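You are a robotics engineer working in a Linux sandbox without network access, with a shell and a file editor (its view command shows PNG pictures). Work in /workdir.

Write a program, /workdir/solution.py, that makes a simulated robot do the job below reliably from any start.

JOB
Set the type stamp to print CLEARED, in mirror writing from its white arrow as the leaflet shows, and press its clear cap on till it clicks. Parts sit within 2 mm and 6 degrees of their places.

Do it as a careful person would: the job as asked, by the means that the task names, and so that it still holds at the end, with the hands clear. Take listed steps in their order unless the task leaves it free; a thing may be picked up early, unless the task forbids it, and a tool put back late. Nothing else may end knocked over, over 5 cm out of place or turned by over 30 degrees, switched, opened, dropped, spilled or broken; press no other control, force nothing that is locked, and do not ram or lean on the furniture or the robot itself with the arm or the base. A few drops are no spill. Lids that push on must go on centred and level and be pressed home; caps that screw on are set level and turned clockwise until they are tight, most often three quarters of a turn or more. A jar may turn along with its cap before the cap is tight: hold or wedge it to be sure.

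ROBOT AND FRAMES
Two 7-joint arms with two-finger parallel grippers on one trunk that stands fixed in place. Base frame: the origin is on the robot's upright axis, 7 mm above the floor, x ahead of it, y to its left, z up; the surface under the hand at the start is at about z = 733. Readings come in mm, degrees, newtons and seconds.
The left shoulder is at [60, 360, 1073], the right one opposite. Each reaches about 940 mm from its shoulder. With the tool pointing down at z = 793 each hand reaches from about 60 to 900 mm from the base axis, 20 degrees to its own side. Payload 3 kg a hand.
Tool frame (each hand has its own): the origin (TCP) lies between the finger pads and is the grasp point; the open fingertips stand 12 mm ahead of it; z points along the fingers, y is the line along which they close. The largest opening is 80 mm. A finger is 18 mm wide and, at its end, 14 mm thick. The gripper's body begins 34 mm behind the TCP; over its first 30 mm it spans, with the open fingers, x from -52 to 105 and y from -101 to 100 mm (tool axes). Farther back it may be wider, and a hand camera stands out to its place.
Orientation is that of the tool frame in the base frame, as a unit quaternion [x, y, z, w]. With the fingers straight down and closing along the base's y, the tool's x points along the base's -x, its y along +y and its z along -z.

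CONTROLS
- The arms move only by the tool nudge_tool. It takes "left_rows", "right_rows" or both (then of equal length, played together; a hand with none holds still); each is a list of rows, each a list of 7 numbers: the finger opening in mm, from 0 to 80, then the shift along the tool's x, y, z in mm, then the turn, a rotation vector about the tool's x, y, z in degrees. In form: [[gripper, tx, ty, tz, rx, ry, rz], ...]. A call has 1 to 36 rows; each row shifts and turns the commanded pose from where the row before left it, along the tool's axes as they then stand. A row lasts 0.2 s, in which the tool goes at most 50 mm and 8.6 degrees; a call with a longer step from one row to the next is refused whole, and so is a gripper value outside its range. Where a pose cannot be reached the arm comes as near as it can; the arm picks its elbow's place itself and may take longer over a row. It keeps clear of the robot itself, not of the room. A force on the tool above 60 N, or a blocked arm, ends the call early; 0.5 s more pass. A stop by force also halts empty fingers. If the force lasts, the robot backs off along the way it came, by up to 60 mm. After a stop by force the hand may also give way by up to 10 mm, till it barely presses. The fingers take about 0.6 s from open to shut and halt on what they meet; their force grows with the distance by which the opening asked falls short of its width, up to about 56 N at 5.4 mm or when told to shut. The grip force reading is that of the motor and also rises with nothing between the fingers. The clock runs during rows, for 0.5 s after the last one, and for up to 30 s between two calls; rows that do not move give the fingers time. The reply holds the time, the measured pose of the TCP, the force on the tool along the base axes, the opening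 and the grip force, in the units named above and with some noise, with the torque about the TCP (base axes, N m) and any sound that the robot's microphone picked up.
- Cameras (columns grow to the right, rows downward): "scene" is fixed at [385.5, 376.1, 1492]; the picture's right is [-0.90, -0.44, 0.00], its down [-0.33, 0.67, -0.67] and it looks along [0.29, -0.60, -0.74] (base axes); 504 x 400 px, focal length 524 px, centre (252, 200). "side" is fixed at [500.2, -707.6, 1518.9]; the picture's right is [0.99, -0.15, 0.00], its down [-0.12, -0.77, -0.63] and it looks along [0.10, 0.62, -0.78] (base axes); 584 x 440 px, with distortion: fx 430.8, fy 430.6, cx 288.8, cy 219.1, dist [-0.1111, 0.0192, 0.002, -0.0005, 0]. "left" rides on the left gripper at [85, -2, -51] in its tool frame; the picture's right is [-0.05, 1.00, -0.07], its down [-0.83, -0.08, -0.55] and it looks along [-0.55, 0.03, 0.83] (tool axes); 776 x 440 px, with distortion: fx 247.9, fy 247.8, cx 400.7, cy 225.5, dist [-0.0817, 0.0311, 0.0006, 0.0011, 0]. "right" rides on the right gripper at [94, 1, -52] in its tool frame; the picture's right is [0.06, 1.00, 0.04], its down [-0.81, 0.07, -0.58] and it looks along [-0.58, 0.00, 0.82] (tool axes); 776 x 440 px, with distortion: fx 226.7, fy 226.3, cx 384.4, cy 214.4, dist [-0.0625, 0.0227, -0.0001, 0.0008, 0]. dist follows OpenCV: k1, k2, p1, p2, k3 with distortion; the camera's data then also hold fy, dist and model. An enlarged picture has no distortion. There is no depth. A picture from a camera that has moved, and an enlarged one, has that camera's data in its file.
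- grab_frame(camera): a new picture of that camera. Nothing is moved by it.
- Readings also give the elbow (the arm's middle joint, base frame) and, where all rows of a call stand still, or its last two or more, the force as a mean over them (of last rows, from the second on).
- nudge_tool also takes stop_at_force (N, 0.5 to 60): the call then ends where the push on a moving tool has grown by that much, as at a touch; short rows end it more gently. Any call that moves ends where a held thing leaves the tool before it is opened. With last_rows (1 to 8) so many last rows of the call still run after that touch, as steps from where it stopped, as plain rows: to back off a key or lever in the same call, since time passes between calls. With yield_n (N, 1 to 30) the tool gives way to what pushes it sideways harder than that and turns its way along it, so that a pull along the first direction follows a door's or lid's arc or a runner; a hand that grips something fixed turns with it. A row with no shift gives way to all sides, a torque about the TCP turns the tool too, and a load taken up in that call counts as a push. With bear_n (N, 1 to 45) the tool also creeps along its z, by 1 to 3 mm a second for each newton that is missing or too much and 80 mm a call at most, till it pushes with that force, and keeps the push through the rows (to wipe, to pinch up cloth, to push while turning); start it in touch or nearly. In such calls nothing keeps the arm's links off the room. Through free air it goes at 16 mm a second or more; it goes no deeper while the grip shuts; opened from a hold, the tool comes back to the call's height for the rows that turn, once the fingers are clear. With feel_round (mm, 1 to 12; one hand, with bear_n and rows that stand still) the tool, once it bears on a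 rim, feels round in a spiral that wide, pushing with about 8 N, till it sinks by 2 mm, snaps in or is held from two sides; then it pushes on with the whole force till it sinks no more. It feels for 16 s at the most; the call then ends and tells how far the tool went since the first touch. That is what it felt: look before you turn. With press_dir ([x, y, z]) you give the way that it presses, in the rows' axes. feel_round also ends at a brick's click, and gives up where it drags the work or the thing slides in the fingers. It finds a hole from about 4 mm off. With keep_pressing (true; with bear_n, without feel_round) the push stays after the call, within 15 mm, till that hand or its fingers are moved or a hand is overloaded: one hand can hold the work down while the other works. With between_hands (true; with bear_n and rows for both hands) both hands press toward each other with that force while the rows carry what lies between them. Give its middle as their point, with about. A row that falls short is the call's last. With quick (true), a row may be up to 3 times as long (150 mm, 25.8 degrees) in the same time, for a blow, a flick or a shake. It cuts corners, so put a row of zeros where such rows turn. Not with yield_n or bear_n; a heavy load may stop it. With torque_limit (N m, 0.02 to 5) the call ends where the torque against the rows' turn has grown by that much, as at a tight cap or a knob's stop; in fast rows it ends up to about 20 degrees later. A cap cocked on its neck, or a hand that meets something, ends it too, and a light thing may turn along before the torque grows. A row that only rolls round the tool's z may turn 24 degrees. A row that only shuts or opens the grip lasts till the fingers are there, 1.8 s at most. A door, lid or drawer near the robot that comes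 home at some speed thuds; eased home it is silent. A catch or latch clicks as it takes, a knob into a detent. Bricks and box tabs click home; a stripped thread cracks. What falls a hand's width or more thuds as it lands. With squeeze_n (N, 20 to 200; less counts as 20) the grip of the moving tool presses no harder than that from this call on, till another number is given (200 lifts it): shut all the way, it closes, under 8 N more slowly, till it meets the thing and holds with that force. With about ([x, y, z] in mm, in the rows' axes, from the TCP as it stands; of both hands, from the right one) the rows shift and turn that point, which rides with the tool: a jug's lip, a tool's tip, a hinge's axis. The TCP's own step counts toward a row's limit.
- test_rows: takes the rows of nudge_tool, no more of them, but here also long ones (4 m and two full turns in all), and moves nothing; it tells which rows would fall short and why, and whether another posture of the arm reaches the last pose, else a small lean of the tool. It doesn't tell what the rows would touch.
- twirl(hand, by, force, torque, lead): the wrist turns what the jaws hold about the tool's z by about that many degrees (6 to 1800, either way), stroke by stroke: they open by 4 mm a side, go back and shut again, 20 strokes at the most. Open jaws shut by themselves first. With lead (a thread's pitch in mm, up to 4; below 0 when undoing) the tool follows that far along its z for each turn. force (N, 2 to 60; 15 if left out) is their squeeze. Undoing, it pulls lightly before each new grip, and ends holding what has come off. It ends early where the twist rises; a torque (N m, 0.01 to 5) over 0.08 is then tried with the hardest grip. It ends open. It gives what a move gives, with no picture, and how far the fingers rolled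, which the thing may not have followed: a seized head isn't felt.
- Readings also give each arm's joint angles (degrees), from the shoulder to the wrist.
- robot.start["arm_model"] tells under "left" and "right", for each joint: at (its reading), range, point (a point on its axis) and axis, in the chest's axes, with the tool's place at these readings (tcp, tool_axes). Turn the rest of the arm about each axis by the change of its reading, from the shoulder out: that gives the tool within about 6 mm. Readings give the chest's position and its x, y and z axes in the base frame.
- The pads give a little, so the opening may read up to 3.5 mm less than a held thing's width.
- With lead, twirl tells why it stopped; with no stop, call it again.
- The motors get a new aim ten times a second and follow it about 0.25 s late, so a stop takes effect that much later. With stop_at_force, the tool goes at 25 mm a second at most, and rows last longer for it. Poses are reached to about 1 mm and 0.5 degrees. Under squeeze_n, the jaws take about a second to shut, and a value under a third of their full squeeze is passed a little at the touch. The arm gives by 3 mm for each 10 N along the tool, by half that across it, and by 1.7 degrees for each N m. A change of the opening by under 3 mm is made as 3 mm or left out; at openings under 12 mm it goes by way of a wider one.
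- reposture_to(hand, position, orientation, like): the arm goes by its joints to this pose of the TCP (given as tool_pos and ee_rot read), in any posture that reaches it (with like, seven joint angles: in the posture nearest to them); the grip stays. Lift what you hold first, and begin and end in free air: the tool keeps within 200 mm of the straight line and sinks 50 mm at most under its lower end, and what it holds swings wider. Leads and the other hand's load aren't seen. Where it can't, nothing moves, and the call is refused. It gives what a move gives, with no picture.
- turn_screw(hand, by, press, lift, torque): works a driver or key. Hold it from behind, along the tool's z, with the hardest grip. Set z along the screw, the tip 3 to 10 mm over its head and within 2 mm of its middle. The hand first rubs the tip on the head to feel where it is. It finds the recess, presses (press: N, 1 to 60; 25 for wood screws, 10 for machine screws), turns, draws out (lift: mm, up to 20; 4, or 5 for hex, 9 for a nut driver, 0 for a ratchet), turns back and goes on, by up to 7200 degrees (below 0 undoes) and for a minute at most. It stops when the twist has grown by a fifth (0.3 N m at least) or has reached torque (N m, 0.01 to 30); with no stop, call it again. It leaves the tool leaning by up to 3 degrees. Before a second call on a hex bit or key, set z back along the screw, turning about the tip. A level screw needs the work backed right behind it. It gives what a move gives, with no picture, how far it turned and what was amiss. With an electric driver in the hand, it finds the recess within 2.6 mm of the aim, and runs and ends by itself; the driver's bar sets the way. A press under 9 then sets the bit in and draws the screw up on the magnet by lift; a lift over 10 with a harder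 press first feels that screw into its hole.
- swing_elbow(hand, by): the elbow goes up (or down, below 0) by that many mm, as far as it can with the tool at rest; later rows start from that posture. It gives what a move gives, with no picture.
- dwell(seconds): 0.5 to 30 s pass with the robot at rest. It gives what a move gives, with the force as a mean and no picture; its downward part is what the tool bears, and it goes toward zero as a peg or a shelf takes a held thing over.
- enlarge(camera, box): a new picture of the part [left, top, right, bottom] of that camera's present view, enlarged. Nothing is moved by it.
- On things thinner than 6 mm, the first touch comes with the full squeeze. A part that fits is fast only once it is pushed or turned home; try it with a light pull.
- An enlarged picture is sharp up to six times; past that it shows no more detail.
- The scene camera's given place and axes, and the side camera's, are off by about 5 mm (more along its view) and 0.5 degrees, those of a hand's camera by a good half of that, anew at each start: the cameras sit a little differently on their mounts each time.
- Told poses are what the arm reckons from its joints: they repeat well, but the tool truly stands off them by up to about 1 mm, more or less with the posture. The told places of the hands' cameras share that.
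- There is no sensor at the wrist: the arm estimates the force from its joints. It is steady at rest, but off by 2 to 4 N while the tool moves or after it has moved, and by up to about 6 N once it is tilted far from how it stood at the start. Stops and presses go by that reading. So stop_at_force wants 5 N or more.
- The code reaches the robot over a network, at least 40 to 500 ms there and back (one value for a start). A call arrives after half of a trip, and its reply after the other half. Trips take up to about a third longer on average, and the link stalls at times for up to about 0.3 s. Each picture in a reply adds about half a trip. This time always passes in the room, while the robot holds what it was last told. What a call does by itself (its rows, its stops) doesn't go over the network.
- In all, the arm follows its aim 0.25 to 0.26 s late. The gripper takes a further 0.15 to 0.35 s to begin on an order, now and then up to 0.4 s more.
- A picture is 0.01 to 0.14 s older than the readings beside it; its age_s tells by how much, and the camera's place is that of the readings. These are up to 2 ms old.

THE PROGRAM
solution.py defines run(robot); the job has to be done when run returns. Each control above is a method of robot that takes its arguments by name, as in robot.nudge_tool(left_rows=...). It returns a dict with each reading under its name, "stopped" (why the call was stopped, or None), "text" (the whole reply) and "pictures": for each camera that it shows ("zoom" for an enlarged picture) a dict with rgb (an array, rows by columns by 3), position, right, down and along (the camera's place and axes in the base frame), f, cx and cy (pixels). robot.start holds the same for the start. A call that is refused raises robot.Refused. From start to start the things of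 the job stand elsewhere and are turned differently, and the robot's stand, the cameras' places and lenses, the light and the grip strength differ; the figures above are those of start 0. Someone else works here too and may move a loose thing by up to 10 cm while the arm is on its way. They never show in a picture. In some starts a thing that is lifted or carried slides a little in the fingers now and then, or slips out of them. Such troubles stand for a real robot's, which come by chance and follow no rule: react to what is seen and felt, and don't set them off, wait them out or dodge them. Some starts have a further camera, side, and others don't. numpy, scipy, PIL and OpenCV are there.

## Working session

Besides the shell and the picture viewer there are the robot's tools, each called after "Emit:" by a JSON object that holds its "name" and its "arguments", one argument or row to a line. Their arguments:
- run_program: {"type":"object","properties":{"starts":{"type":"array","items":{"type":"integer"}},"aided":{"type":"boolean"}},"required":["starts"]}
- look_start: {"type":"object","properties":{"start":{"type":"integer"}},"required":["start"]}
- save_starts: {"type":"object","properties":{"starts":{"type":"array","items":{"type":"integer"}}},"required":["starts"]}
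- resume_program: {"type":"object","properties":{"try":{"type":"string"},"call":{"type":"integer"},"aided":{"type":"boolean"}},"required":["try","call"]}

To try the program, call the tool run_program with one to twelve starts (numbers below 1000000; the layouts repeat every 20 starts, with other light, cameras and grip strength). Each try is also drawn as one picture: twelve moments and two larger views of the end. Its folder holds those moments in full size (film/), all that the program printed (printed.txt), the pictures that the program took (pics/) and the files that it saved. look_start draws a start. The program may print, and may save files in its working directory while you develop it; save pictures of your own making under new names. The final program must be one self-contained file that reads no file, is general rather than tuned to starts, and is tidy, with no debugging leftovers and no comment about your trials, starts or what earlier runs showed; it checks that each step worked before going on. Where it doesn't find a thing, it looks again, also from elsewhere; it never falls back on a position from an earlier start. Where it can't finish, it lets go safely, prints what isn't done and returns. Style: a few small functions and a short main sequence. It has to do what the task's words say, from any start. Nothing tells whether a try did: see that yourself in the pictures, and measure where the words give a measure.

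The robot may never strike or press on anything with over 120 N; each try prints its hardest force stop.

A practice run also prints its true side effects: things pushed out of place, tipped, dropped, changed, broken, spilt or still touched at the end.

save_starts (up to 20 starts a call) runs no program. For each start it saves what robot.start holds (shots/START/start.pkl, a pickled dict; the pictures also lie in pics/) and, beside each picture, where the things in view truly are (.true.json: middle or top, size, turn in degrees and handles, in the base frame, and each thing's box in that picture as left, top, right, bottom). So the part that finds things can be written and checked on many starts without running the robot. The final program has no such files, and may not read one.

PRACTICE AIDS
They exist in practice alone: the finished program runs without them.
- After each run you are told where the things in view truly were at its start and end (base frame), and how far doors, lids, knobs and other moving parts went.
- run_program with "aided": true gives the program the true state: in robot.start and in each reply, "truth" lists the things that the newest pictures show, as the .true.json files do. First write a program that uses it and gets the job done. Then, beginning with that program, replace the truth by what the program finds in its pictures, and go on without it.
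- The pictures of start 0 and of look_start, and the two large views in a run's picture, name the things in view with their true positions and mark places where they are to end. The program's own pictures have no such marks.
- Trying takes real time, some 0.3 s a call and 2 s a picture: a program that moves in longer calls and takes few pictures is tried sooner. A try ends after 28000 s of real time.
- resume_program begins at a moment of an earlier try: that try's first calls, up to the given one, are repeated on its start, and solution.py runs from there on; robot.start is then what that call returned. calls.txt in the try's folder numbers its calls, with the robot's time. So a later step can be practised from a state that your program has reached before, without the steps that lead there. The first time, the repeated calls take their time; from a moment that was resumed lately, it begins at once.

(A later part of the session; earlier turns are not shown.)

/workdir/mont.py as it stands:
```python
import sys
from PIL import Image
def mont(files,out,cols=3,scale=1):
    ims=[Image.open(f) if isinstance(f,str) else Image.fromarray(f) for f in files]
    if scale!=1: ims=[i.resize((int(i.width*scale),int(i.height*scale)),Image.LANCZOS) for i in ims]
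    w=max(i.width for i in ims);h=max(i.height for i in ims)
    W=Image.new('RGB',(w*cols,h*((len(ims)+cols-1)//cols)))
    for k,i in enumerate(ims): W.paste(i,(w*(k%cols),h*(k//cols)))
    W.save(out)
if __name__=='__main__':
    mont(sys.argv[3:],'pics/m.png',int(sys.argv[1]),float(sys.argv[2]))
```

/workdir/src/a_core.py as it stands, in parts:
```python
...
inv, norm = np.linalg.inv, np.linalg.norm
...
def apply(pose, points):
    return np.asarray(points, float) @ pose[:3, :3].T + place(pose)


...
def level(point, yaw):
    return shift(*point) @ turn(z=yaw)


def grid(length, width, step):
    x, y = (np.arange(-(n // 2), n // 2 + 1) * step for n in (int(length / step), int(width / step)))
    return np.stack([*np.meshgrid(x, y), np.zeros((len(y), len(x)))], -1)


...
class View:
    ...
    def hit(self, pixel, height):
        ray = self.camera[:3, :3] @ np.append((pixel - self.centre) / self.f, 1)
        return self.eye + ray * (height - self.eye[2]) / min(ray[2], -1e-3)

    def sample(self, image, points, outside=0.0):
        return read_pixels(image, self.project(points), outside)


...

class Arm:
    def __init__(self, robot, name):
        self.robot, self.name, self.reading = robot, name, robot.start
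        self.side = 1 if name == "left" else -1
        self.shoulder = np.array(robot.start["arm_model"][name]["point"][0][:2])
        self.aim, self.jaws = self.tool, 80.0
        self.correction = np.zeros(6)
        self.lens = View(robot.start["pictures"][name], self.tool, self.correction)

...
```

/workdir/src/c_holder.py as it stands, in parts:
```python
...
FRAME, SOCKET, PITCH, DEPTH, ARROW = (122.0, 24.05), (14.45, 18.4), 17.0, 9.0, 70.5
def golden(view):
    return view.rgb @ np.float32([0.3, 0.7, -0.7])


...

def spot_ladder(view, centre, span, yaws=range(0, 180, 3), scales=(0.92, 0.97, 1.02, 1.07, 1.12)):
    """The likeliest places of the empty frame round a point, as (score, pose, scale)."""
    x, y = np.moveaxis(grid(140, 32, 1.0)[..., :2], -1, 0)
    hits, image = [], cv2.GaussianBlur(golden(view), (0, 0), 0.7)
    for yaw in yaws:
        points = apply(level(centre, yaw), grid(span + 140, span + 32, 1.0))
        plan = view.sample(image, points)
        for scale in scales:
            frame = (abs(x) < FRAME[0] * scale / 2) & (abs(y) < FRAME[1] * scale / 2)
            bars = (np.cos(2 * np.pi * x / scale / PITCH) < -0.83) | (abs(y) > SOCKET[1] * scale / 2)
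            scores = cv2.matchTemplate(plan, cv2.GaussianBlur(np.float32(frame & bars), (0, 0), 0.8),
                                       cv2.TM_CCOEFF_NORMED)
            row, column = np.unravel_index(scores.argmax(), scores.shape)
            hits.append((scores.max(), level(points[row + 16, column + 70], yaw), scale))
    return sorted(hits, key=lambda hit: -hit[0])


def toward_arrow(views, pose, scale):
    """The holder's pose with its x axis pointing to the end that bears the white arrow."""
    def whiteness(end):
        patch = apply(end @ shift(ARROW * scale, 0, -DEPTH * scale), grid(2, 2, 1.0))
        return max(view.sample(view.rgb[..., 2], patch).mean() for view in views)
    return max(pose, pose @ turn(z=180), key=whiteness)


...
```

```bash
cd /workdir; python3 - <<'E'
import re
s=open('src/c_holder.py').read()
a=s.index('def spot_ladder');b=s.index('def toward_arrow')
s=s[:a]+'''def spot_ladder(view, centre, span, yaws=range(0, 180, 3), scales=np.arange(0.88, 1.16, 0.04)):
    """The likeliest places of the empty frame round a point, as (score, pose, scale)."""
    def detail(image):
        return blur(image, 0.8) - blur(image, 4)

    x, y = np.moveaxis(grid(144, 34, 1.0)[..., :2], -1, 0)
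    patterns = [detail((abs(x) < FRAME[0] * k / 2) & (abs(y) < FRAME[1] * k / 2)
                       & ((np.cos(2 * np.pi * x / k / PITCH) < -0.85) | (abs(y) > SOCKET[1] * k / 2)))
                for k in scales]
    hits, image = [], golden(view)
    for yaw in yaws:
        points = apply(level(centre, yaw), grid(span + 144, span + 34, 1.0))
        plan = detail(view.sample(image, points))
        energy = np.sqrt(x.size * (cv2.blur(plan ** 2, x.shape[::-1]) + 9))[17:-17, 72:-72]
        for scale, pattern in zip(scales, patterns):
            scores = cv2.matchTemplate(plan, pattern / norm(pattern), cv2.TM_CCORR) / energy
            row, column = np.unravel_index(scores.argmax(), scores.shape)
            hits.append((scores.max(), level(points[row + 17, column + 72], yaw), scale))
    return sorted(hits, key=lambda hit: -hit[0])


'''+s[b:]
open('src/c_holder.py','w').write(s)
s=open('src/a_core.py').read()
s=s.replace('''class Arm:''','''def blur(image, sigma):
    return cv2.GaussianBlur(np.float32(image), (0, 0), sigma)


class Arm:''')
open('src/a_core.py','w').write(s)
E
python3 t1.py
```

```text
0 right 0.81 0.39 2.5s sh0.97 cal [ 0.04 -4.28  2.74 -0.08 -0.12 -0.16] err [-0.98 -0.25 -0.62] 0.2 len 145.0 145 res 0.11 fing [0.2  0.43 0.22 0.35] 1.00
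0 left 0.87 0.42 2.4s sh0.64 cal [ 2.81  0.78 -3.44  0.25  0.08 -0.19] err [ 0.1   1.53 -1.56] 0.3 len 145.0 145 res 0.05 fing [ 0.07  0.18  0.51 -0.15] 1.00
1 right 0.82 0.43 2.4s sh0.87 cal [-0.16 -1.23 -2.28 -0.22  0.29  0.18] err [ 0.31 -0.55 -0.39] -0.1 len 147.6 147 res 0.11 fing [ 0.97  0.13 -0.04  0.1 ] 1.00
1 left 0.72 0.41 2.4s sh0.88 cal [ 0.51  4.12  5.52  0.52 -0.   -0.27] err [ 0.43 -0.57  0.81] -0.1 len 146.9 147 res 0.10 fing [-0.58 -0.52 -0.33 -0.3 ] 1.00
2 right 0.83 0.42 2.4s sh0.98 cal [-1.34  1.25 -0.06  0.12  0.33  0.21] err [0.05 0.08 1.18] 0.0 len 145.3 145 res 0.04 fing [-0.29 -0.07 -0.87  0.  ] 1.00
2 left 0.78 0.43 2.4s sh0.61 cal [-0.75 -0.79 -2.22 -0.1  -0.   -0.  ] err [-1.05 -0.04 -0.68] -0.1 len 145.6 145 res 0.06 fing [0.5  0.5  0.64 0.04] 1.00
3 right 0.70 0.39 2.5s sh0.96 cal [-2.07 -4.76 -9.5  -0.03 -0.38 -0.09] err [0.57 0.27 0.26] 0.2 len 147.9 147 res 0.08 fing [ 0.17  0.66 -0.83  0.38] 1.00
3 left 0.83 0.45 2.5s sh0.42 cal [ -3.84  -0.34 -26.72  -1.15   0.57  -2.03] err [ 1.5  -1.94  4.49] 1.9 len 167.8 147 res 0.29 fing [1.09 0.4  0.97 0.13] 0.33
4 right 0.82 0.42 2.5s sh0.43 cal [ 1.16  0.14  2.75  0.06 -0.19 -0.08] err [-0.09  0.42  0.13] -0.5 len 156.7 157 res 0.05 fing [ 0.05  0.5  -0.47  0.11] 1.00
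4 left 0.71 0.40 2.4s sh0.64 cal [-3.2  -2.06  5.26 -0.09  0.24  0.34] err [ 0.67  0.35 -0.56] -0.6 len 157.1 157 res 0.09 fing [ 0.05 -0.49  0.34 -0.3 ] 1.00
5 right 0.81 0.42 2.6s sh0.94 cal [ 1.35  0.47  3.65  0.37  0.12 -0.05] err [-0.05  0.1   0.75] -0.3 len 154.2 154 res 0.06 fing [-0.36  0.21 -0.73 -0.18] 1.00
5 left 0.86 0.43 2.5s sh0.45 cal [ 0.28  0.81 -1.82  0.12  0.02  0.15] err [-0.34 -0.31  0.5 ] -0.2 len 154.4 154 res 0.05 fing [-0.19 -0.44 -1.74 -0.12] 1.00
6 right 0.85 0.43 2.4s sh0.96 cal [-0.96 -2.39  1.68  0.13  0.24  0.05] err [-0.58 -0.29 -0.07] -0.4 len 160.7 160 res 0.13 fing [-0.02 -0.9  -0.56 -0.28] 1.00
6 left 0.81 0.41 2.4s sh0.55 cal [ 1.48  0.07 -2.34 -0.03  0.3   0.08] err [-0.71 -0.36  0.65] -0.2 len 160.0 160 res 0.12 fing [-0.19 -0.11 -0.77 -0.11] 1.00
7 right 0.78 0.40 2.6s sh0.73 cal [ -1.27  -0.89 -28.54  -2.95   1.73  -3.32] err [ 0.21 -0.04 10.27] 2.9 len 169.4 151 res 0.56 fing [0. 0. 0. 0.] 0.00
7 left 0.80 0.47 2.5s sh0.96 cal [ 0.04 -1.21 -0.28 -0.11  0.13 -0.18] err [ 0.35  0.42 -0.76] -0.2 len 151.6 151 res 0.05 fing [-0.04  0.06  0.62 -0.03] 1.00
8 right 0.78 0.41 2.5s sh1.00 cal [-1.6  -0.79 -1.89  0.37  0.54 -0.16] err [ 1.32 -0.43  0.48] 0.5 len 155.2 155 res 0.08 fing [ 0.06 -0.83 -0.22 -0.22] 1.00
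8 left 0.79 0.46 2.4s sh0.99 cal [-3.44  2.37 -3.21 -0.31 -0.01  0.01] err [ 0.63 -0.38  0.46] 0.3 len 155.4 155 res 0.11 fing [ 0.4  -0.12  0.22 -0.19] 1.00
9 right 0.79 0.40 2.5s sh0.95 cal [-1.96  0.06 -1.52  0.3  -0.25 -0.05] err [-0.48  0.02 -0.43] 0.1 len 154.5 154 res 0.07 fing [0.44 0.48 0.06 0.16] 1.00
9 left 0.80 0.43 2.5s sh0.64 cal [-3.25 -1.56  3.26 -0.24 -0.14  0.13] err [-0.16 -0.22 -0.73] 0.1 len 154.2 154 res 0.13 fing [-0.   -0.03  0.88  0.02] 1.00
10 right 0.77 0.40 2.4s sh0.99 cal [ 1.34  0.17 -3.09  0.15  0.09 -0.27] err [-0.02  0.9   0.89] 0.1 len 143.1 143 res 0.10 fing [-0.42  0.73 -0.68  0.35] 1.00
10 left 0.88 0.44 2.4s sh0.67 cal [  1.39  -1.69 -12.44  -3.66  -1.75   2.39] err [-0.05  0.04  6.65] -2.7 len 158.5 143 res 0.43 fing [-0.45  0.26  1.09 -0.05] 0.25
11 right 0.80 0.44 2.4s sh0.94 cal [-1.67  0.59  2.95 -0.22 -0.3  -0.1 ] err [ 0.49 -0.23  0.  ] -0.2 len 155.9 156 res 0.06 fing [ 0.11 -0.25 -1.05  0.27] 1.00
11 left 0.89 0.45 2.4s sh0.96 cal [-2.05 -0.77 -4.94  0.33 -0.04  0.29] err [ 0.53 -0.15 -0.09] -0.4 len 155.9 156 res 0.07 fing [-0.2  -0.67 -0.03 -0.38] 1.00
```

```bash
cd /workdir && ls -la . src runs && cat src/a_core.py
```

```text
.:
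total 132
drwxr-xr-x  7 agent agent  4096 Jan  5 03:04 .
drwxr-xr-x 22 root  root   4096 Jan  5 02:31 ..
-rw-r--r--  1 agent agent   370 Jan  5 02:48 a1.py
-rw-r--r--  1 agent agent  2110 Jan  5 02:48 a2.py
-rw-r--r--  1 agent agent   222 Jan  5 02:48 a3.py
-rw-r--r--  1 agent agent   723 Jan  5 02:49 a4.py
-rw-r--r--  1 agent agent  1306 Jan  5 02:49 a5.py
-rw-r--r--  1 agent agent  2155 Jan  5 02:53 a6.py
-rw-r--r--  1 agent agent  2988 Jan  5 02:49 base.py
-rw-r--r--  1 agent agent  3109 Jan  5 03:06 cal.pkl
-rw-r--r--  1 agent agent   661 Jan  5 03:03 calls.py
-rw-r--r--  1 agent agent  1356 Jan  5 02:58 dev.py
-rw-r--r--  1 agent agent  1767 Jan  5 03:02 dl.py
-rw-r--r--  1 agent agent  1217 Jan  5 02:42 e1.py
-rw-r--r--  1 agent agent  1097 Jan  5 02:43 e2.py
-rw-r--r--  1 agent agent   982 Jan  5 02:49 e3.py
-rw-r--r--  1 agent agent  1369 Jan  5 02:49 e4.py
-rw-r--r--  1 agent agent  2321 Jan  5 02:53 e5.py
-rw-r--r--  1 agent agent  4039 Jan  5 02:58 e6.py
-rw-r--r--  1 agent agent   555 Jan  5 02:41 mont.py
drwxr-xr-x  2 agent agent  4096 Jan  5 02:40 pics
drwxr-xr-x 20 agent agent  4096 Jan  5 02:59 runs
drwxr-xr-x 26 agent agent  4096 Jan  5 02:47 shots
-rw-r--r--  1 agent agent 12529 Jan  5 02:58 solution.py
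drwxr-xr-x  2 agent agent  4096 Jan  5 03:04 src
drwxr-xr-x  3 agent agent  4096 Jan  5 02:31 start0
-rw-r--r--  1 agent agent  1646 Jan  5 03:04 t1.py
-rw-r--r--  1 agent agent   719 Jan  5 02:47 tab.py
-rw-r--r--  1 agent agent  2966 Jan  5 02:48 vis0.py

runs:
total 80
drwxr-xr-x 20 agent agent 4096 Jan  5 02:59 .
drwxr-xr-x  7 agent agent 4096 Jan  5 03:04 ..
drwxr-xr-x  4 agent agent 4096 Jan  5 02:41 002_start2
drwxr-xr-x  4 agent agent 4096 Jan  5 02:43 003_start1
drwxr-xr-x  4 agent agent 4096 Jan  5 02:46 004_start1
drwxr-xr-x  4 agent agent 4096 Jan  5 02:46 004_start13
drwxr-xr-x  4 agent agent 4096 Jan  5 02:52 006_start1
drwxr-xr-x  4 agent agent 4096 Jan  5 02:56 007_start1
drwxr-xr-x  4 agent agent 4096 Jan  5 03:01 008_start0
drwxr-xr-x  4 agent agent 4096 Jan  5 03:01 008_start1
drwxr-xr-x  4 agent agent 4096 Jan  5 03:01 008_start10
drwxr-xr-x  4 agent agent 4096 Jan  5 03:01 008_start11
drwxr-xr-x  4 agent agent 4096 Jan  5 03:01 008_start2
drwxr-xr-x  4 agent agent 4096 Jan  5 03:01 008_start3
drwxr-xr-x  4 agent agent 4096 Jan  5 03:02 008_start4
drwxr-xr-x  4 agent agent 4096 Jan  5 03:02 008_start5
drwxr-xr-x  4 agent agent 4096 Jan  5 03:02 008_start6
drwxr-xr-x  4 agent agent 4096 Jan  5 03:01 008_start7
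drwxr-xr-x  4 agent agent 4096 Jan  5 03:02 008_start8
drwxr-xr-x  4 agent agent 4096 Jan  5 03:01 008_start9

src:
total 28
drwxr-xr-x 2 agent agent 4096 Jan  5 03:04 .
drwxr-xr-x 7 agent agent 4096 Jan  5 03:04 ..
-rw-r--r-- 1 agent agent 7222 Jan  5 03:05 a_core.py
-rw-r--r-- 1 agent agent 4272 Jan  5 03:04 b_fit.py
-rw-r--r-- 1 agent agent 2528 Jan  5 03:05 c_holder.py
"""Sets the type stamp to CLEARED and presses its cap on.

Poses are 4 x 4 matrices in the base frame; lengths are in mm and angles in degrees.
A part's frame sits in the middle of its top face. Part sizes are nominal: they are
multiplied by the kit's scale, which is measured on the holder.
"""
import cv2
import numpy as np
from scipy import ndimage
from scipy.optimize import least_squares
from scipy.spatial.transform import Rotation

REACH = 778.0
UP = np.array([0.0, 0.0, 1.0])


class Setback(Exception):
    """A step did not work out; the scene has to be looked at afresh."""


# ---------------------------------------------------------------- geometry

def shift(x=0.0, y=0.0, z=0.0):
    pose = np.eye(4)
    pose[:3, 3] = x, y, z
    return pose


def turn(x=0.0, y=0.0, z=0.0):
    pose = np.eye(4)
    pose[:3, :3] = cv2.Rodrigues(np.radians([x, y, z], dtype=float))[0]
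    return pose


DOWN = turn(x=180)
inv, norm = np.linalg.inv, np.linalg.norm


def nudged(pose, step):
    return pose @ shift(*step[:3]) @ turn(*step[3:6])


def place(pose):
    return pose[:3, 3]


def apply(pose, points):
    return np.asarray(points, float) @ pose[:3, :3].T + place(pose)


def rotvec(pose):
    return Rotation.from_matrix(pose[:3, :3]).as_rotvec(degrees=True)


def bearing(vector):
    return np.degrees(np.arctan2(vector[1], vector[0]))


def wrap(angle):
    return (angle + 180) % 360 - 180


def yaw_of(pose):
    """The turn about the vertical that is left when a pose's lean is taken out."""
    return bearing([pose[0, 0] + pose[1, 1], pose[1, 0] - pose[0, 1]])


def level(point, yaw):
    return shift(*point) @ turn(z=yaw)


def grid(length, width, step):
    x, y = (np.arange(-(n // 2), n // 2 + 1) * step for n in (int(length / step), int(width / step)))
    return np.stack([*np.meshgrid(x, y), np.zeros((len(y), len(x)))], -1)


# ---------------------------------------------------------------- cameras and arms

class View:
    """An undistorted picture, with its camera corrected by a calibration."""

    def __init__(self, picture, tool, correction):
        self.rgb = picture["rgb"].astype(np.float32)
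        self.f, self.centre = picture["f"], np.array([picture["cx"], picture["cy"]]) - 0.5
        self.told = np.eye(4)
        self.told[:3] = np.transpose([picture[k] for k in ("right", "down", "along", "position")])
        self.tool = tool
        self.correct(correction)

    def correct(self, correction):
        self.camera = nudged(self.told, correction)
        self.eye, self.inverse = place(self.camera), inv(self.camera)

    def project(self, points):
        local = apply(self.inverse, points)
        return self.centre + self.f * local[..., :2] / np.maximum(local[..., 2:], 1.0)

    def hit(self, pixel, height):
        ray = self.camera[:3, :3] @ np.append((pixel - self.centre) / self.f, 1)
        return self.eye + ray * (height - self.eye[2]) / min(ray[2], -1e-3)

    def sample(self, image, points, outside=0.0):
        return read_pixels(image, self.project(points), outside)


def read_pixels(image, pixels, outside=0.0):
    flat = pixels.reshape(-1, pixels.shape[-2], 2).astype(np.float32)
    values = cv2.remap(image, flat, None, cv2.INTER_LINEAR, borderValue=(outside,) * 3)
    return values.reshape(pixels.shape[:-1] + image.shape[2:])


def blur(image, sigma):
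    return cv2.GaussianBlur(np.float32(image), (0, 0), sigma)


class Arm:
    def __init__(self, robot, name):
        self.robot, self.name, self.reading = robot, name, robot.start
        self.side = 1 if name == "left" else -1
        self.shoulder = np.array(robot.start["arm_model"][name]["point"][0][:2])
        self.aim, self.jaws = self.tool, 80.0
        self.correction = np.zeros(6)
        self.lens = View(robot.start["pictures"][name], self.tool, self.correction)

    @property
    def tool(self):
        pose = shift(*self.reading[self.name + "_tool_pos"])
        pose[:3, :3] = Rotation.from_quat(self.reading[self.name + "_ee_rot"]).as_matrix()
        return pose

    @property
    def opening(self):
        return self.reading[self.name + "_opening"]

    def wrist(self, pose):
        """About the last joint's angle at a pose, and the yaw unwound to go with it."""
        straight = 180 + bearing(place(pose)[:2] - self.shoulder)
        angle = wrap(self.side * (yaw_of(pose @ DOWN) - straight) + 45) - 45
        return angle, straight + self.side * angle

    def play(self, poses, **options):
        """Leads the tool through poses, one row each; tells whether it was stopped."""
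        for first in range(0, len(poses), 36):
            rows = []
            for pose in poses[first:first + 36]:
                step = inv(self.aim) @ pose
                rows.append([float(v) for v in (self.jaws, *place(step), *rotvec(step))])
                self.aim = pose
            self.reading = self.robot.nudge_tool(**{self.name + "_rows": rows}, **options)
            lag = inv(self.tool) @ self.aim
            if self.reading["stopped"] or norm(place(lag)) > 1.5 or norm(rotvec(lag)) > 1:
                self.aim = self.tool
            if self.reading["stopped"]:
                return True
        return False

    def path(self, start, goal, stride):
        """Poses on a straight line, turning the way round that the wrist allows."""
        yaws = [self.wrist(pose)[1] for pose in (start, goal)]
        ends = np.array([[*place(pose), yaw, *rotvec(turn(z=-yaw) @ pose @ DOWN)]
                         for pose, yaw in zip((start, goal), yaws)])
        way = ends[1] - ends[0]
        count = int(max(norm(way[:3]) / stride, (abs(way[3]) + norm(way[4:])) / 8.4)) + 1
        return [level(q[:3], q[3]) @ turn(*q[4:]) @ DOWN for q in np.linspace(*ends, count + 1)[1:]]

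    def go(self, *goals, stride=35.0, **options):
        poses = [self.aim]
        for goal in goals:
            poses += self.path(poses[-1], goal, stride)
        return self.play(poses[1:] + poses[-1:], **options)

    def set_jaws(self, opening, **options):
        self.jaws = opening
        self.play([self.aim], **options)

    def park(self):
        rest = level([380, 430 * self.side, 1020], 180) @ DOWN
        if norm(place(rest) - place(self.aim)) > 20:
            self.go(shift(z=max(0, 900 - self.aim[2, 3])) @ self.aim, rest, stride=45)

    def look(self, points, most=6.0):
        """A picture from the hand's camera, enlarged on the given points."""
        pixels = self.lens.project(apply(self.lens.tool @ inv(self.tool), points)).reshape(-1, 2)
        full = np.array(self.lens.rgb.shape[1::-1], float)
        low, high = np.clip(pixels.min(0), 0, full), np.clip(pixels.max(0), 0, full)
        size = full * max(1 / most, *((high - low) / full))
        corner = np.clip((low + high - size) / 2, 0, full - size)
        reply = self.robot.enlarge(camera=self.name, box=[float(v) for v in (*corner, *(corner + size))])
        return View(reply["pictures"]["zoom"], self.tool, self.correction)


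def around(pose, length, width, depth=0.0):
    """The corners of a box that hangs from a pose."""
    return apply(pose, [[x * length / 2, y * width / 2, -z * depth]
                        for x in (-1, 1) for y in (-1, 1) for z in (0, 1)])
```

```bash
cd /workdir && cat src/b_fit.py src/c_holder.py dev.py dl.py
```

```text
# ---------------------------------------------------------------- fitting shapes to pictures

def outline(corners, longest=8.0):
    """Short edges along a polygon's sides, keeping off its corners."""
    edges = []
    for a, b in zip(corners, np.roll(corners, -1, 0)):
        length = norm(b - a)
        stops = a + np.outer(np.linspace(1.2, length - 1.2, int(length / longest) + 2), (b - a) / length)
        edges += zip(stops, stops[1:])
    return np.array(edges)


def rectangle(length, width, x=0.0, z=0.0):
    return np.array([[x + i * length / 2, j * width / 2, z] for i, j in ((-1, -1), (1, -1), (1, 1), (-1, 1))])


def unhidden(edges, eye, boxes):
    """Which edges can be seen past the boxes, each given as its top's pose and its size."""
    seen = np.ones(len(edges), bool)
    for top, size in boxes:
        inverse = inv(top @ shift(z=-size[2] / 2))
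        start = apply(inverse, eye)
        ray = apply(inverse, edges) - start + 1e-9
        cuts = np.array([(sign * np.array(size) / 2 - start) / ray for sign in (-1, 1)])
        seen &= (cuts.min(0).max(-1) > np.minimum(cuts.max(0).min(-1), 1)).all(1)
    return seen


def seek_edges(view, image, edges, reach):
    """Seeks edges within `reach` mm of where they are expected.

    A one-channel image has to rise to an edge's right; in colour, any change counts.
    Gives a function for how far edges lie from what was found, and how many are in view.
    """
    ends = view.project(edges)
    zoom = view.f / norm(edges.mean(1) - view.eye, axis=1)
    along = ends[:, 1] - ends[:, 0]
    across = along[:, ::-1] * [-1, 1] / (norm(along, axis=1)[:, None] + 1e-9)
    span = max(2.0, reach * np.median(zoom))
    steps = np.arange(-int(2 * span) - 3, int(2 * span) + 4) / 2
    spine = ends[:, :1] + np.linspace(0, 1, 15)[:, None] * along[:, None]
    strips = spine[:, :, None] + steps[:, None] * across[:, None, None]
    in_view = ((strips > 0) & (strips < np.array(image.shape[1::-1]) - 1)).all((1, 2, 3))
    slope = 2 * ndimage.gaussian_filter1d(read_pixels(image, strips).mean(1), 1.6, axis=1, order=1)
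    slope = norm(slope, axis=-1) if image.ndim == 3 else slope
    peaks = slope * (slope >= ndimage.maximum_filter1d(slope, 3, axis=1))
    best = (peaks * np.exp(-0.7 * (steps / span) ** 2))[:, 3:-3].argmax(1) + 3
    before, peak, after = (slope[np.arange(len(best)), best + k] for k in (-1, 0, 1))
    offset = steps[best] + np.clip((before - after) / (before - 2 * peak + after - 1e-9), -1, 1) / 4
    spots = ends.mean(1) + across * offset[:, None]
    found = in_view & (peak > 0.8) & (peak >= np.maximum(before, after))

    def misses(moved):
        return (((view.project(moved).mean(1) - spots) * across).sum(1) / zoom)[found]
    return misses, in_view.sum()


def fit(expect, slack, reaches, start=None):
    """Finds the numbers, each about `slack` from zero, at which the expected edges match.

    expect(numbers) lists (view, image, edges). Also gives the share of edges that match.
    """
    slack = np.array(slack, float)
    free = slack > 0
    numbers = np.zeros(len(slack)) if start is None else np.array(start, float)

    def misfit(scaled):
        numbers[free] = scaled * slack[free]
        return np.concatenate([misses(edges) for (misses, _), (_, _, edges) in zip(sought, expect(numbers))])

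    def cost(scaled):
        miss = misfit(scaled) / tolerance
        return np.append(miss / (1 + miss ** 2) ** 0.375, scaled)

    for reach in reaches:
        sought = [seek_edges(*entry, reach) for entry in expect(numbers)]
        tolerance = max(0.12, reach / 5)
        left = misfit(least_squares(cost, numbers[free] / slack[free], method="lm", ftol=1e-4).x)
    return numbers, (abs(left) < 0.35).sum() / max(8, sum(count for _, count in sought))


def align(pose, sights, slack, reaches=(2.0, 1.0, 0.5)):
    """Refines a pose from (view, image, edges in the part's frame); gives it and the matching share."""
    sights = [sight for sight in sights if len(sight[2])]
    if not sights:
        return pose, 0.0

    def expect(step):
        moved = nudged(pose, step)
        return [(view, image, apply(moved, edges)) for view, image, edges in sights]
    step, share = fit(expect, slack, reaches)
    return nudged(pose, step), share


# ---------------------------------------------------------------- the holder and the cameras' errors

HOLDER = np.array([152.0, 44.0, 29.0])
FRAME, SOCKET, PITCH, DEPTH, ARROW = (122.0, 24.05), (14.45, 18.4), 17.0, 9.0, 70.5


def golden(view):
    return view.rgb @ np.float32([0.3, 0.7, -0.7])


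def ladder(filled=0):
    """The edges of the brass frame's top: its outside and its empty sockets."""
    sockets = [outline(rectangle(*SOCKET, (3 - k) * PITCH)) for k in range(filled, 7)]
    return np.concatenate([outline(rectangle(*FRAME)[::-1])] + sockets)


def spot_ladder(view, centre, span, yaws=range(0, 180, 3), scales=np.arange(0.88, 1.16, 0.04)):
    """The likeliest places of the empty frame round a point, as (score, pose, scale)."""
    def detail(image):
        return blur(image, 0.8) - blur(image, 4)

    x, y = np.moveaxis(grid(144, 34, 1.0)[..., :2], -1, 0)
    patterns = [detail((abs(x) < FRAME[0] * k / 2) & (abs(y) < FRAME[1] * k / 2)
                       & ((np.cos(2 * np.pi * x / k / PITCH) < -0.85) | (abs(y) > SOCKET[1] * k / 2)))
                for k in scales]
    hits, image = [], golden(view)
    for yaw in yaws:
        points = apply(level(centre, yaw), grid(span + 144, span + 34, 1.0))
        plan = detail(view.sample(image, points))
        energy = np.sqrt(x.size * (cv2.blur(plan ** 2, x.shape[::-1]) + 9))[17:-17, 72:-72]
        for scale, pattern in zip(scales, patterns):
            scores = cv2.matchTemplate(plan, pattern / norm(pattern), cv2.TM_CCORR) / energy
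            row, column = np.unravel_index(scores.argmax(), scores.shape)
            hits.append((scores.max(), level(points[row + 17, column + 72], yaw), scale))
    return sorted(hits, key=lambda hit: -hit[0])


def toward_arrow(views, pose, scale):
    """The holder's pose with its x axis pointing to the end that bears the white arrow."""
    def whiteness(end):
        patch = apply(end @ shift(ARROW * scale, 0, -DEPTH * scale), grid(2, 2, 1.0))
        return max(view.sample(view.rgb[..., 2], patch).mean() for view in views)
    return max(pose, pose @ turn(z=180), key=whiteness)


def pad_edges(opening, g=(9.3,9.0,9.8)):
    """Where the dark pads end, on the side of the fingers that faces the camera."""
    outer = opening / 2 + g[0]
    stops = [[[g[1], outer, z - 4], [g[1], outer, z]] for z in (0, 4, 8)]
    stops += [[[g[1], outer - y, g[2]], [g[1], outer - y - 2, g[2]]] for y in (1, 3, 5)]
    edges = np.array(stops)
    return np.concatenate([edges, edges[:, ::-1] * [1, -1, 1]])

import pickle as _pk, builtins as _b, traceback as _tb, sys as _sys, time as _time
np.set_printoptions(precision=2,suppress=True,linewidth=200)
_f=open('out.txt','w')
def log(*a): _b.print(*a,file=_f,flush=True)
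class Proxy:
    def __init__(s,r): s.r=r;s.start=r.start;s.Refused=r.Refused;s.calls=[];s.tag='';s.truth=r.start.get('truth')
    def __getattr__(s,n):
        def f(**k):
            r=getattr(s.r,n)(**k)
            st='>'.join(x.name for x in _tb.extract_stack()[:-1] if x.filename==f.__code__.co_filename)
            s.calls.append((n,k,r,s.tag or st))
            if 'truth' in r: s.truth=r['truth']
            if r.get('stopped') and 'changed by as much' not in r['stopped']: log('  STOP',len(s.calls),st,r['stopped'])
            ex={a:b for a,b in r.items() if a not in s.start and not any(w in a for w in('allow','stopped','mean','times'))}
            if ex and n!='enlarge': log('  EXTRA',len(s.calls),ex)
            return r
        return f
    def dump(s):
        for n,k,r,t in s.calls:
            r['pictures']={c:{a:b for a,b in p.items() if a!='rgb'} for c,p in r.get('pictures',{}).items()}
        _pk.dump((s.start,s.calls),open('log.pkl','wb'))
_run=run
def run(robot):
    global PROXY
    PROXY=Proxy(robot)
    try: _run(PROXY)
    except Exception:
        log(_tb.format_exc());raise
    finally: PROXY.dump()
import pickle,glob,os,json,numpy as np
from PIL import Image
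from mont import mont
np.set_printoptions(precision=2,suppress=True,linewidth=200)
exec(''.join(open(f).read() for f in sorted(glob.glob('/workdir/src/*.py'))))
def toolof(r,n):
    p=shift(*r[n+'_tool_pos']);p[:3,:3]=Rotation.from_quat(r[n+'_ee_rot']).as_matrix();return p
def load(d,want=None):
    start,calls=pickle.load(open(f'/workdir/runs/{d}/log.pkl','rb'))
    files=sorted(glob.glob(f'/workdir/runs/{d}/pics/*zoom.png'),key=lambda f:int(os.path.basename(f).split('_')[0]));out=[];last=start;k=0
    for i,(n,a,r,tag) in enumerate(calls):
        if n=='enlarge':
            if k<len(files) and (want is None or want(tag,i+1)):
                p=dict(r['pictures']['zoom']);p['rgb']=np.array(Image.open(files[k]).convert('RGB'))
                v=View(p,toolof(last,a['camera']),np.zeros(6));v.tag=tag;v.arm=a['camera'];v.truth=r.get('truth');v.opening=last[v.arm+'_opening'];v.n=i+1;v.file=files[k];out.append(v)
            k+=1
        elif 'left_tool_pos' in r: last=r
    return out
def tpose(t): return level([*t['centre'][:2],t['foot_top_z'][1]],t['yaw'])
def th(T,n): return [t for t in T if t['name']==n]
def truth0(s):
    T={}
    for f in glob.glob(f'/workdir/shots/{s%20}/pics/*.true.json'):
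        for t in json.load(open(f))['things']: T[(t['name'],tuple(t['centre']))]=t
    return list(T.values())
def draw(v,segs=(),col=(0,255,0),im=None,text=None):
    im=np.ascontiguousarray(v.rgb.astype(np.uint8)) if im is None else im
    if len(segs):
        for a,b in np.clip(v.project(np.array(segs)),-3000,3000):
            cv2.line(im,tuple((a*16).astype(int)),tuple((b*16).astype(int)),col,1,cv2.LINE_AA,4)
    if text: cv2.putText(im,text,(5,25),0,.8,(0,0,255),2)
    return im
```

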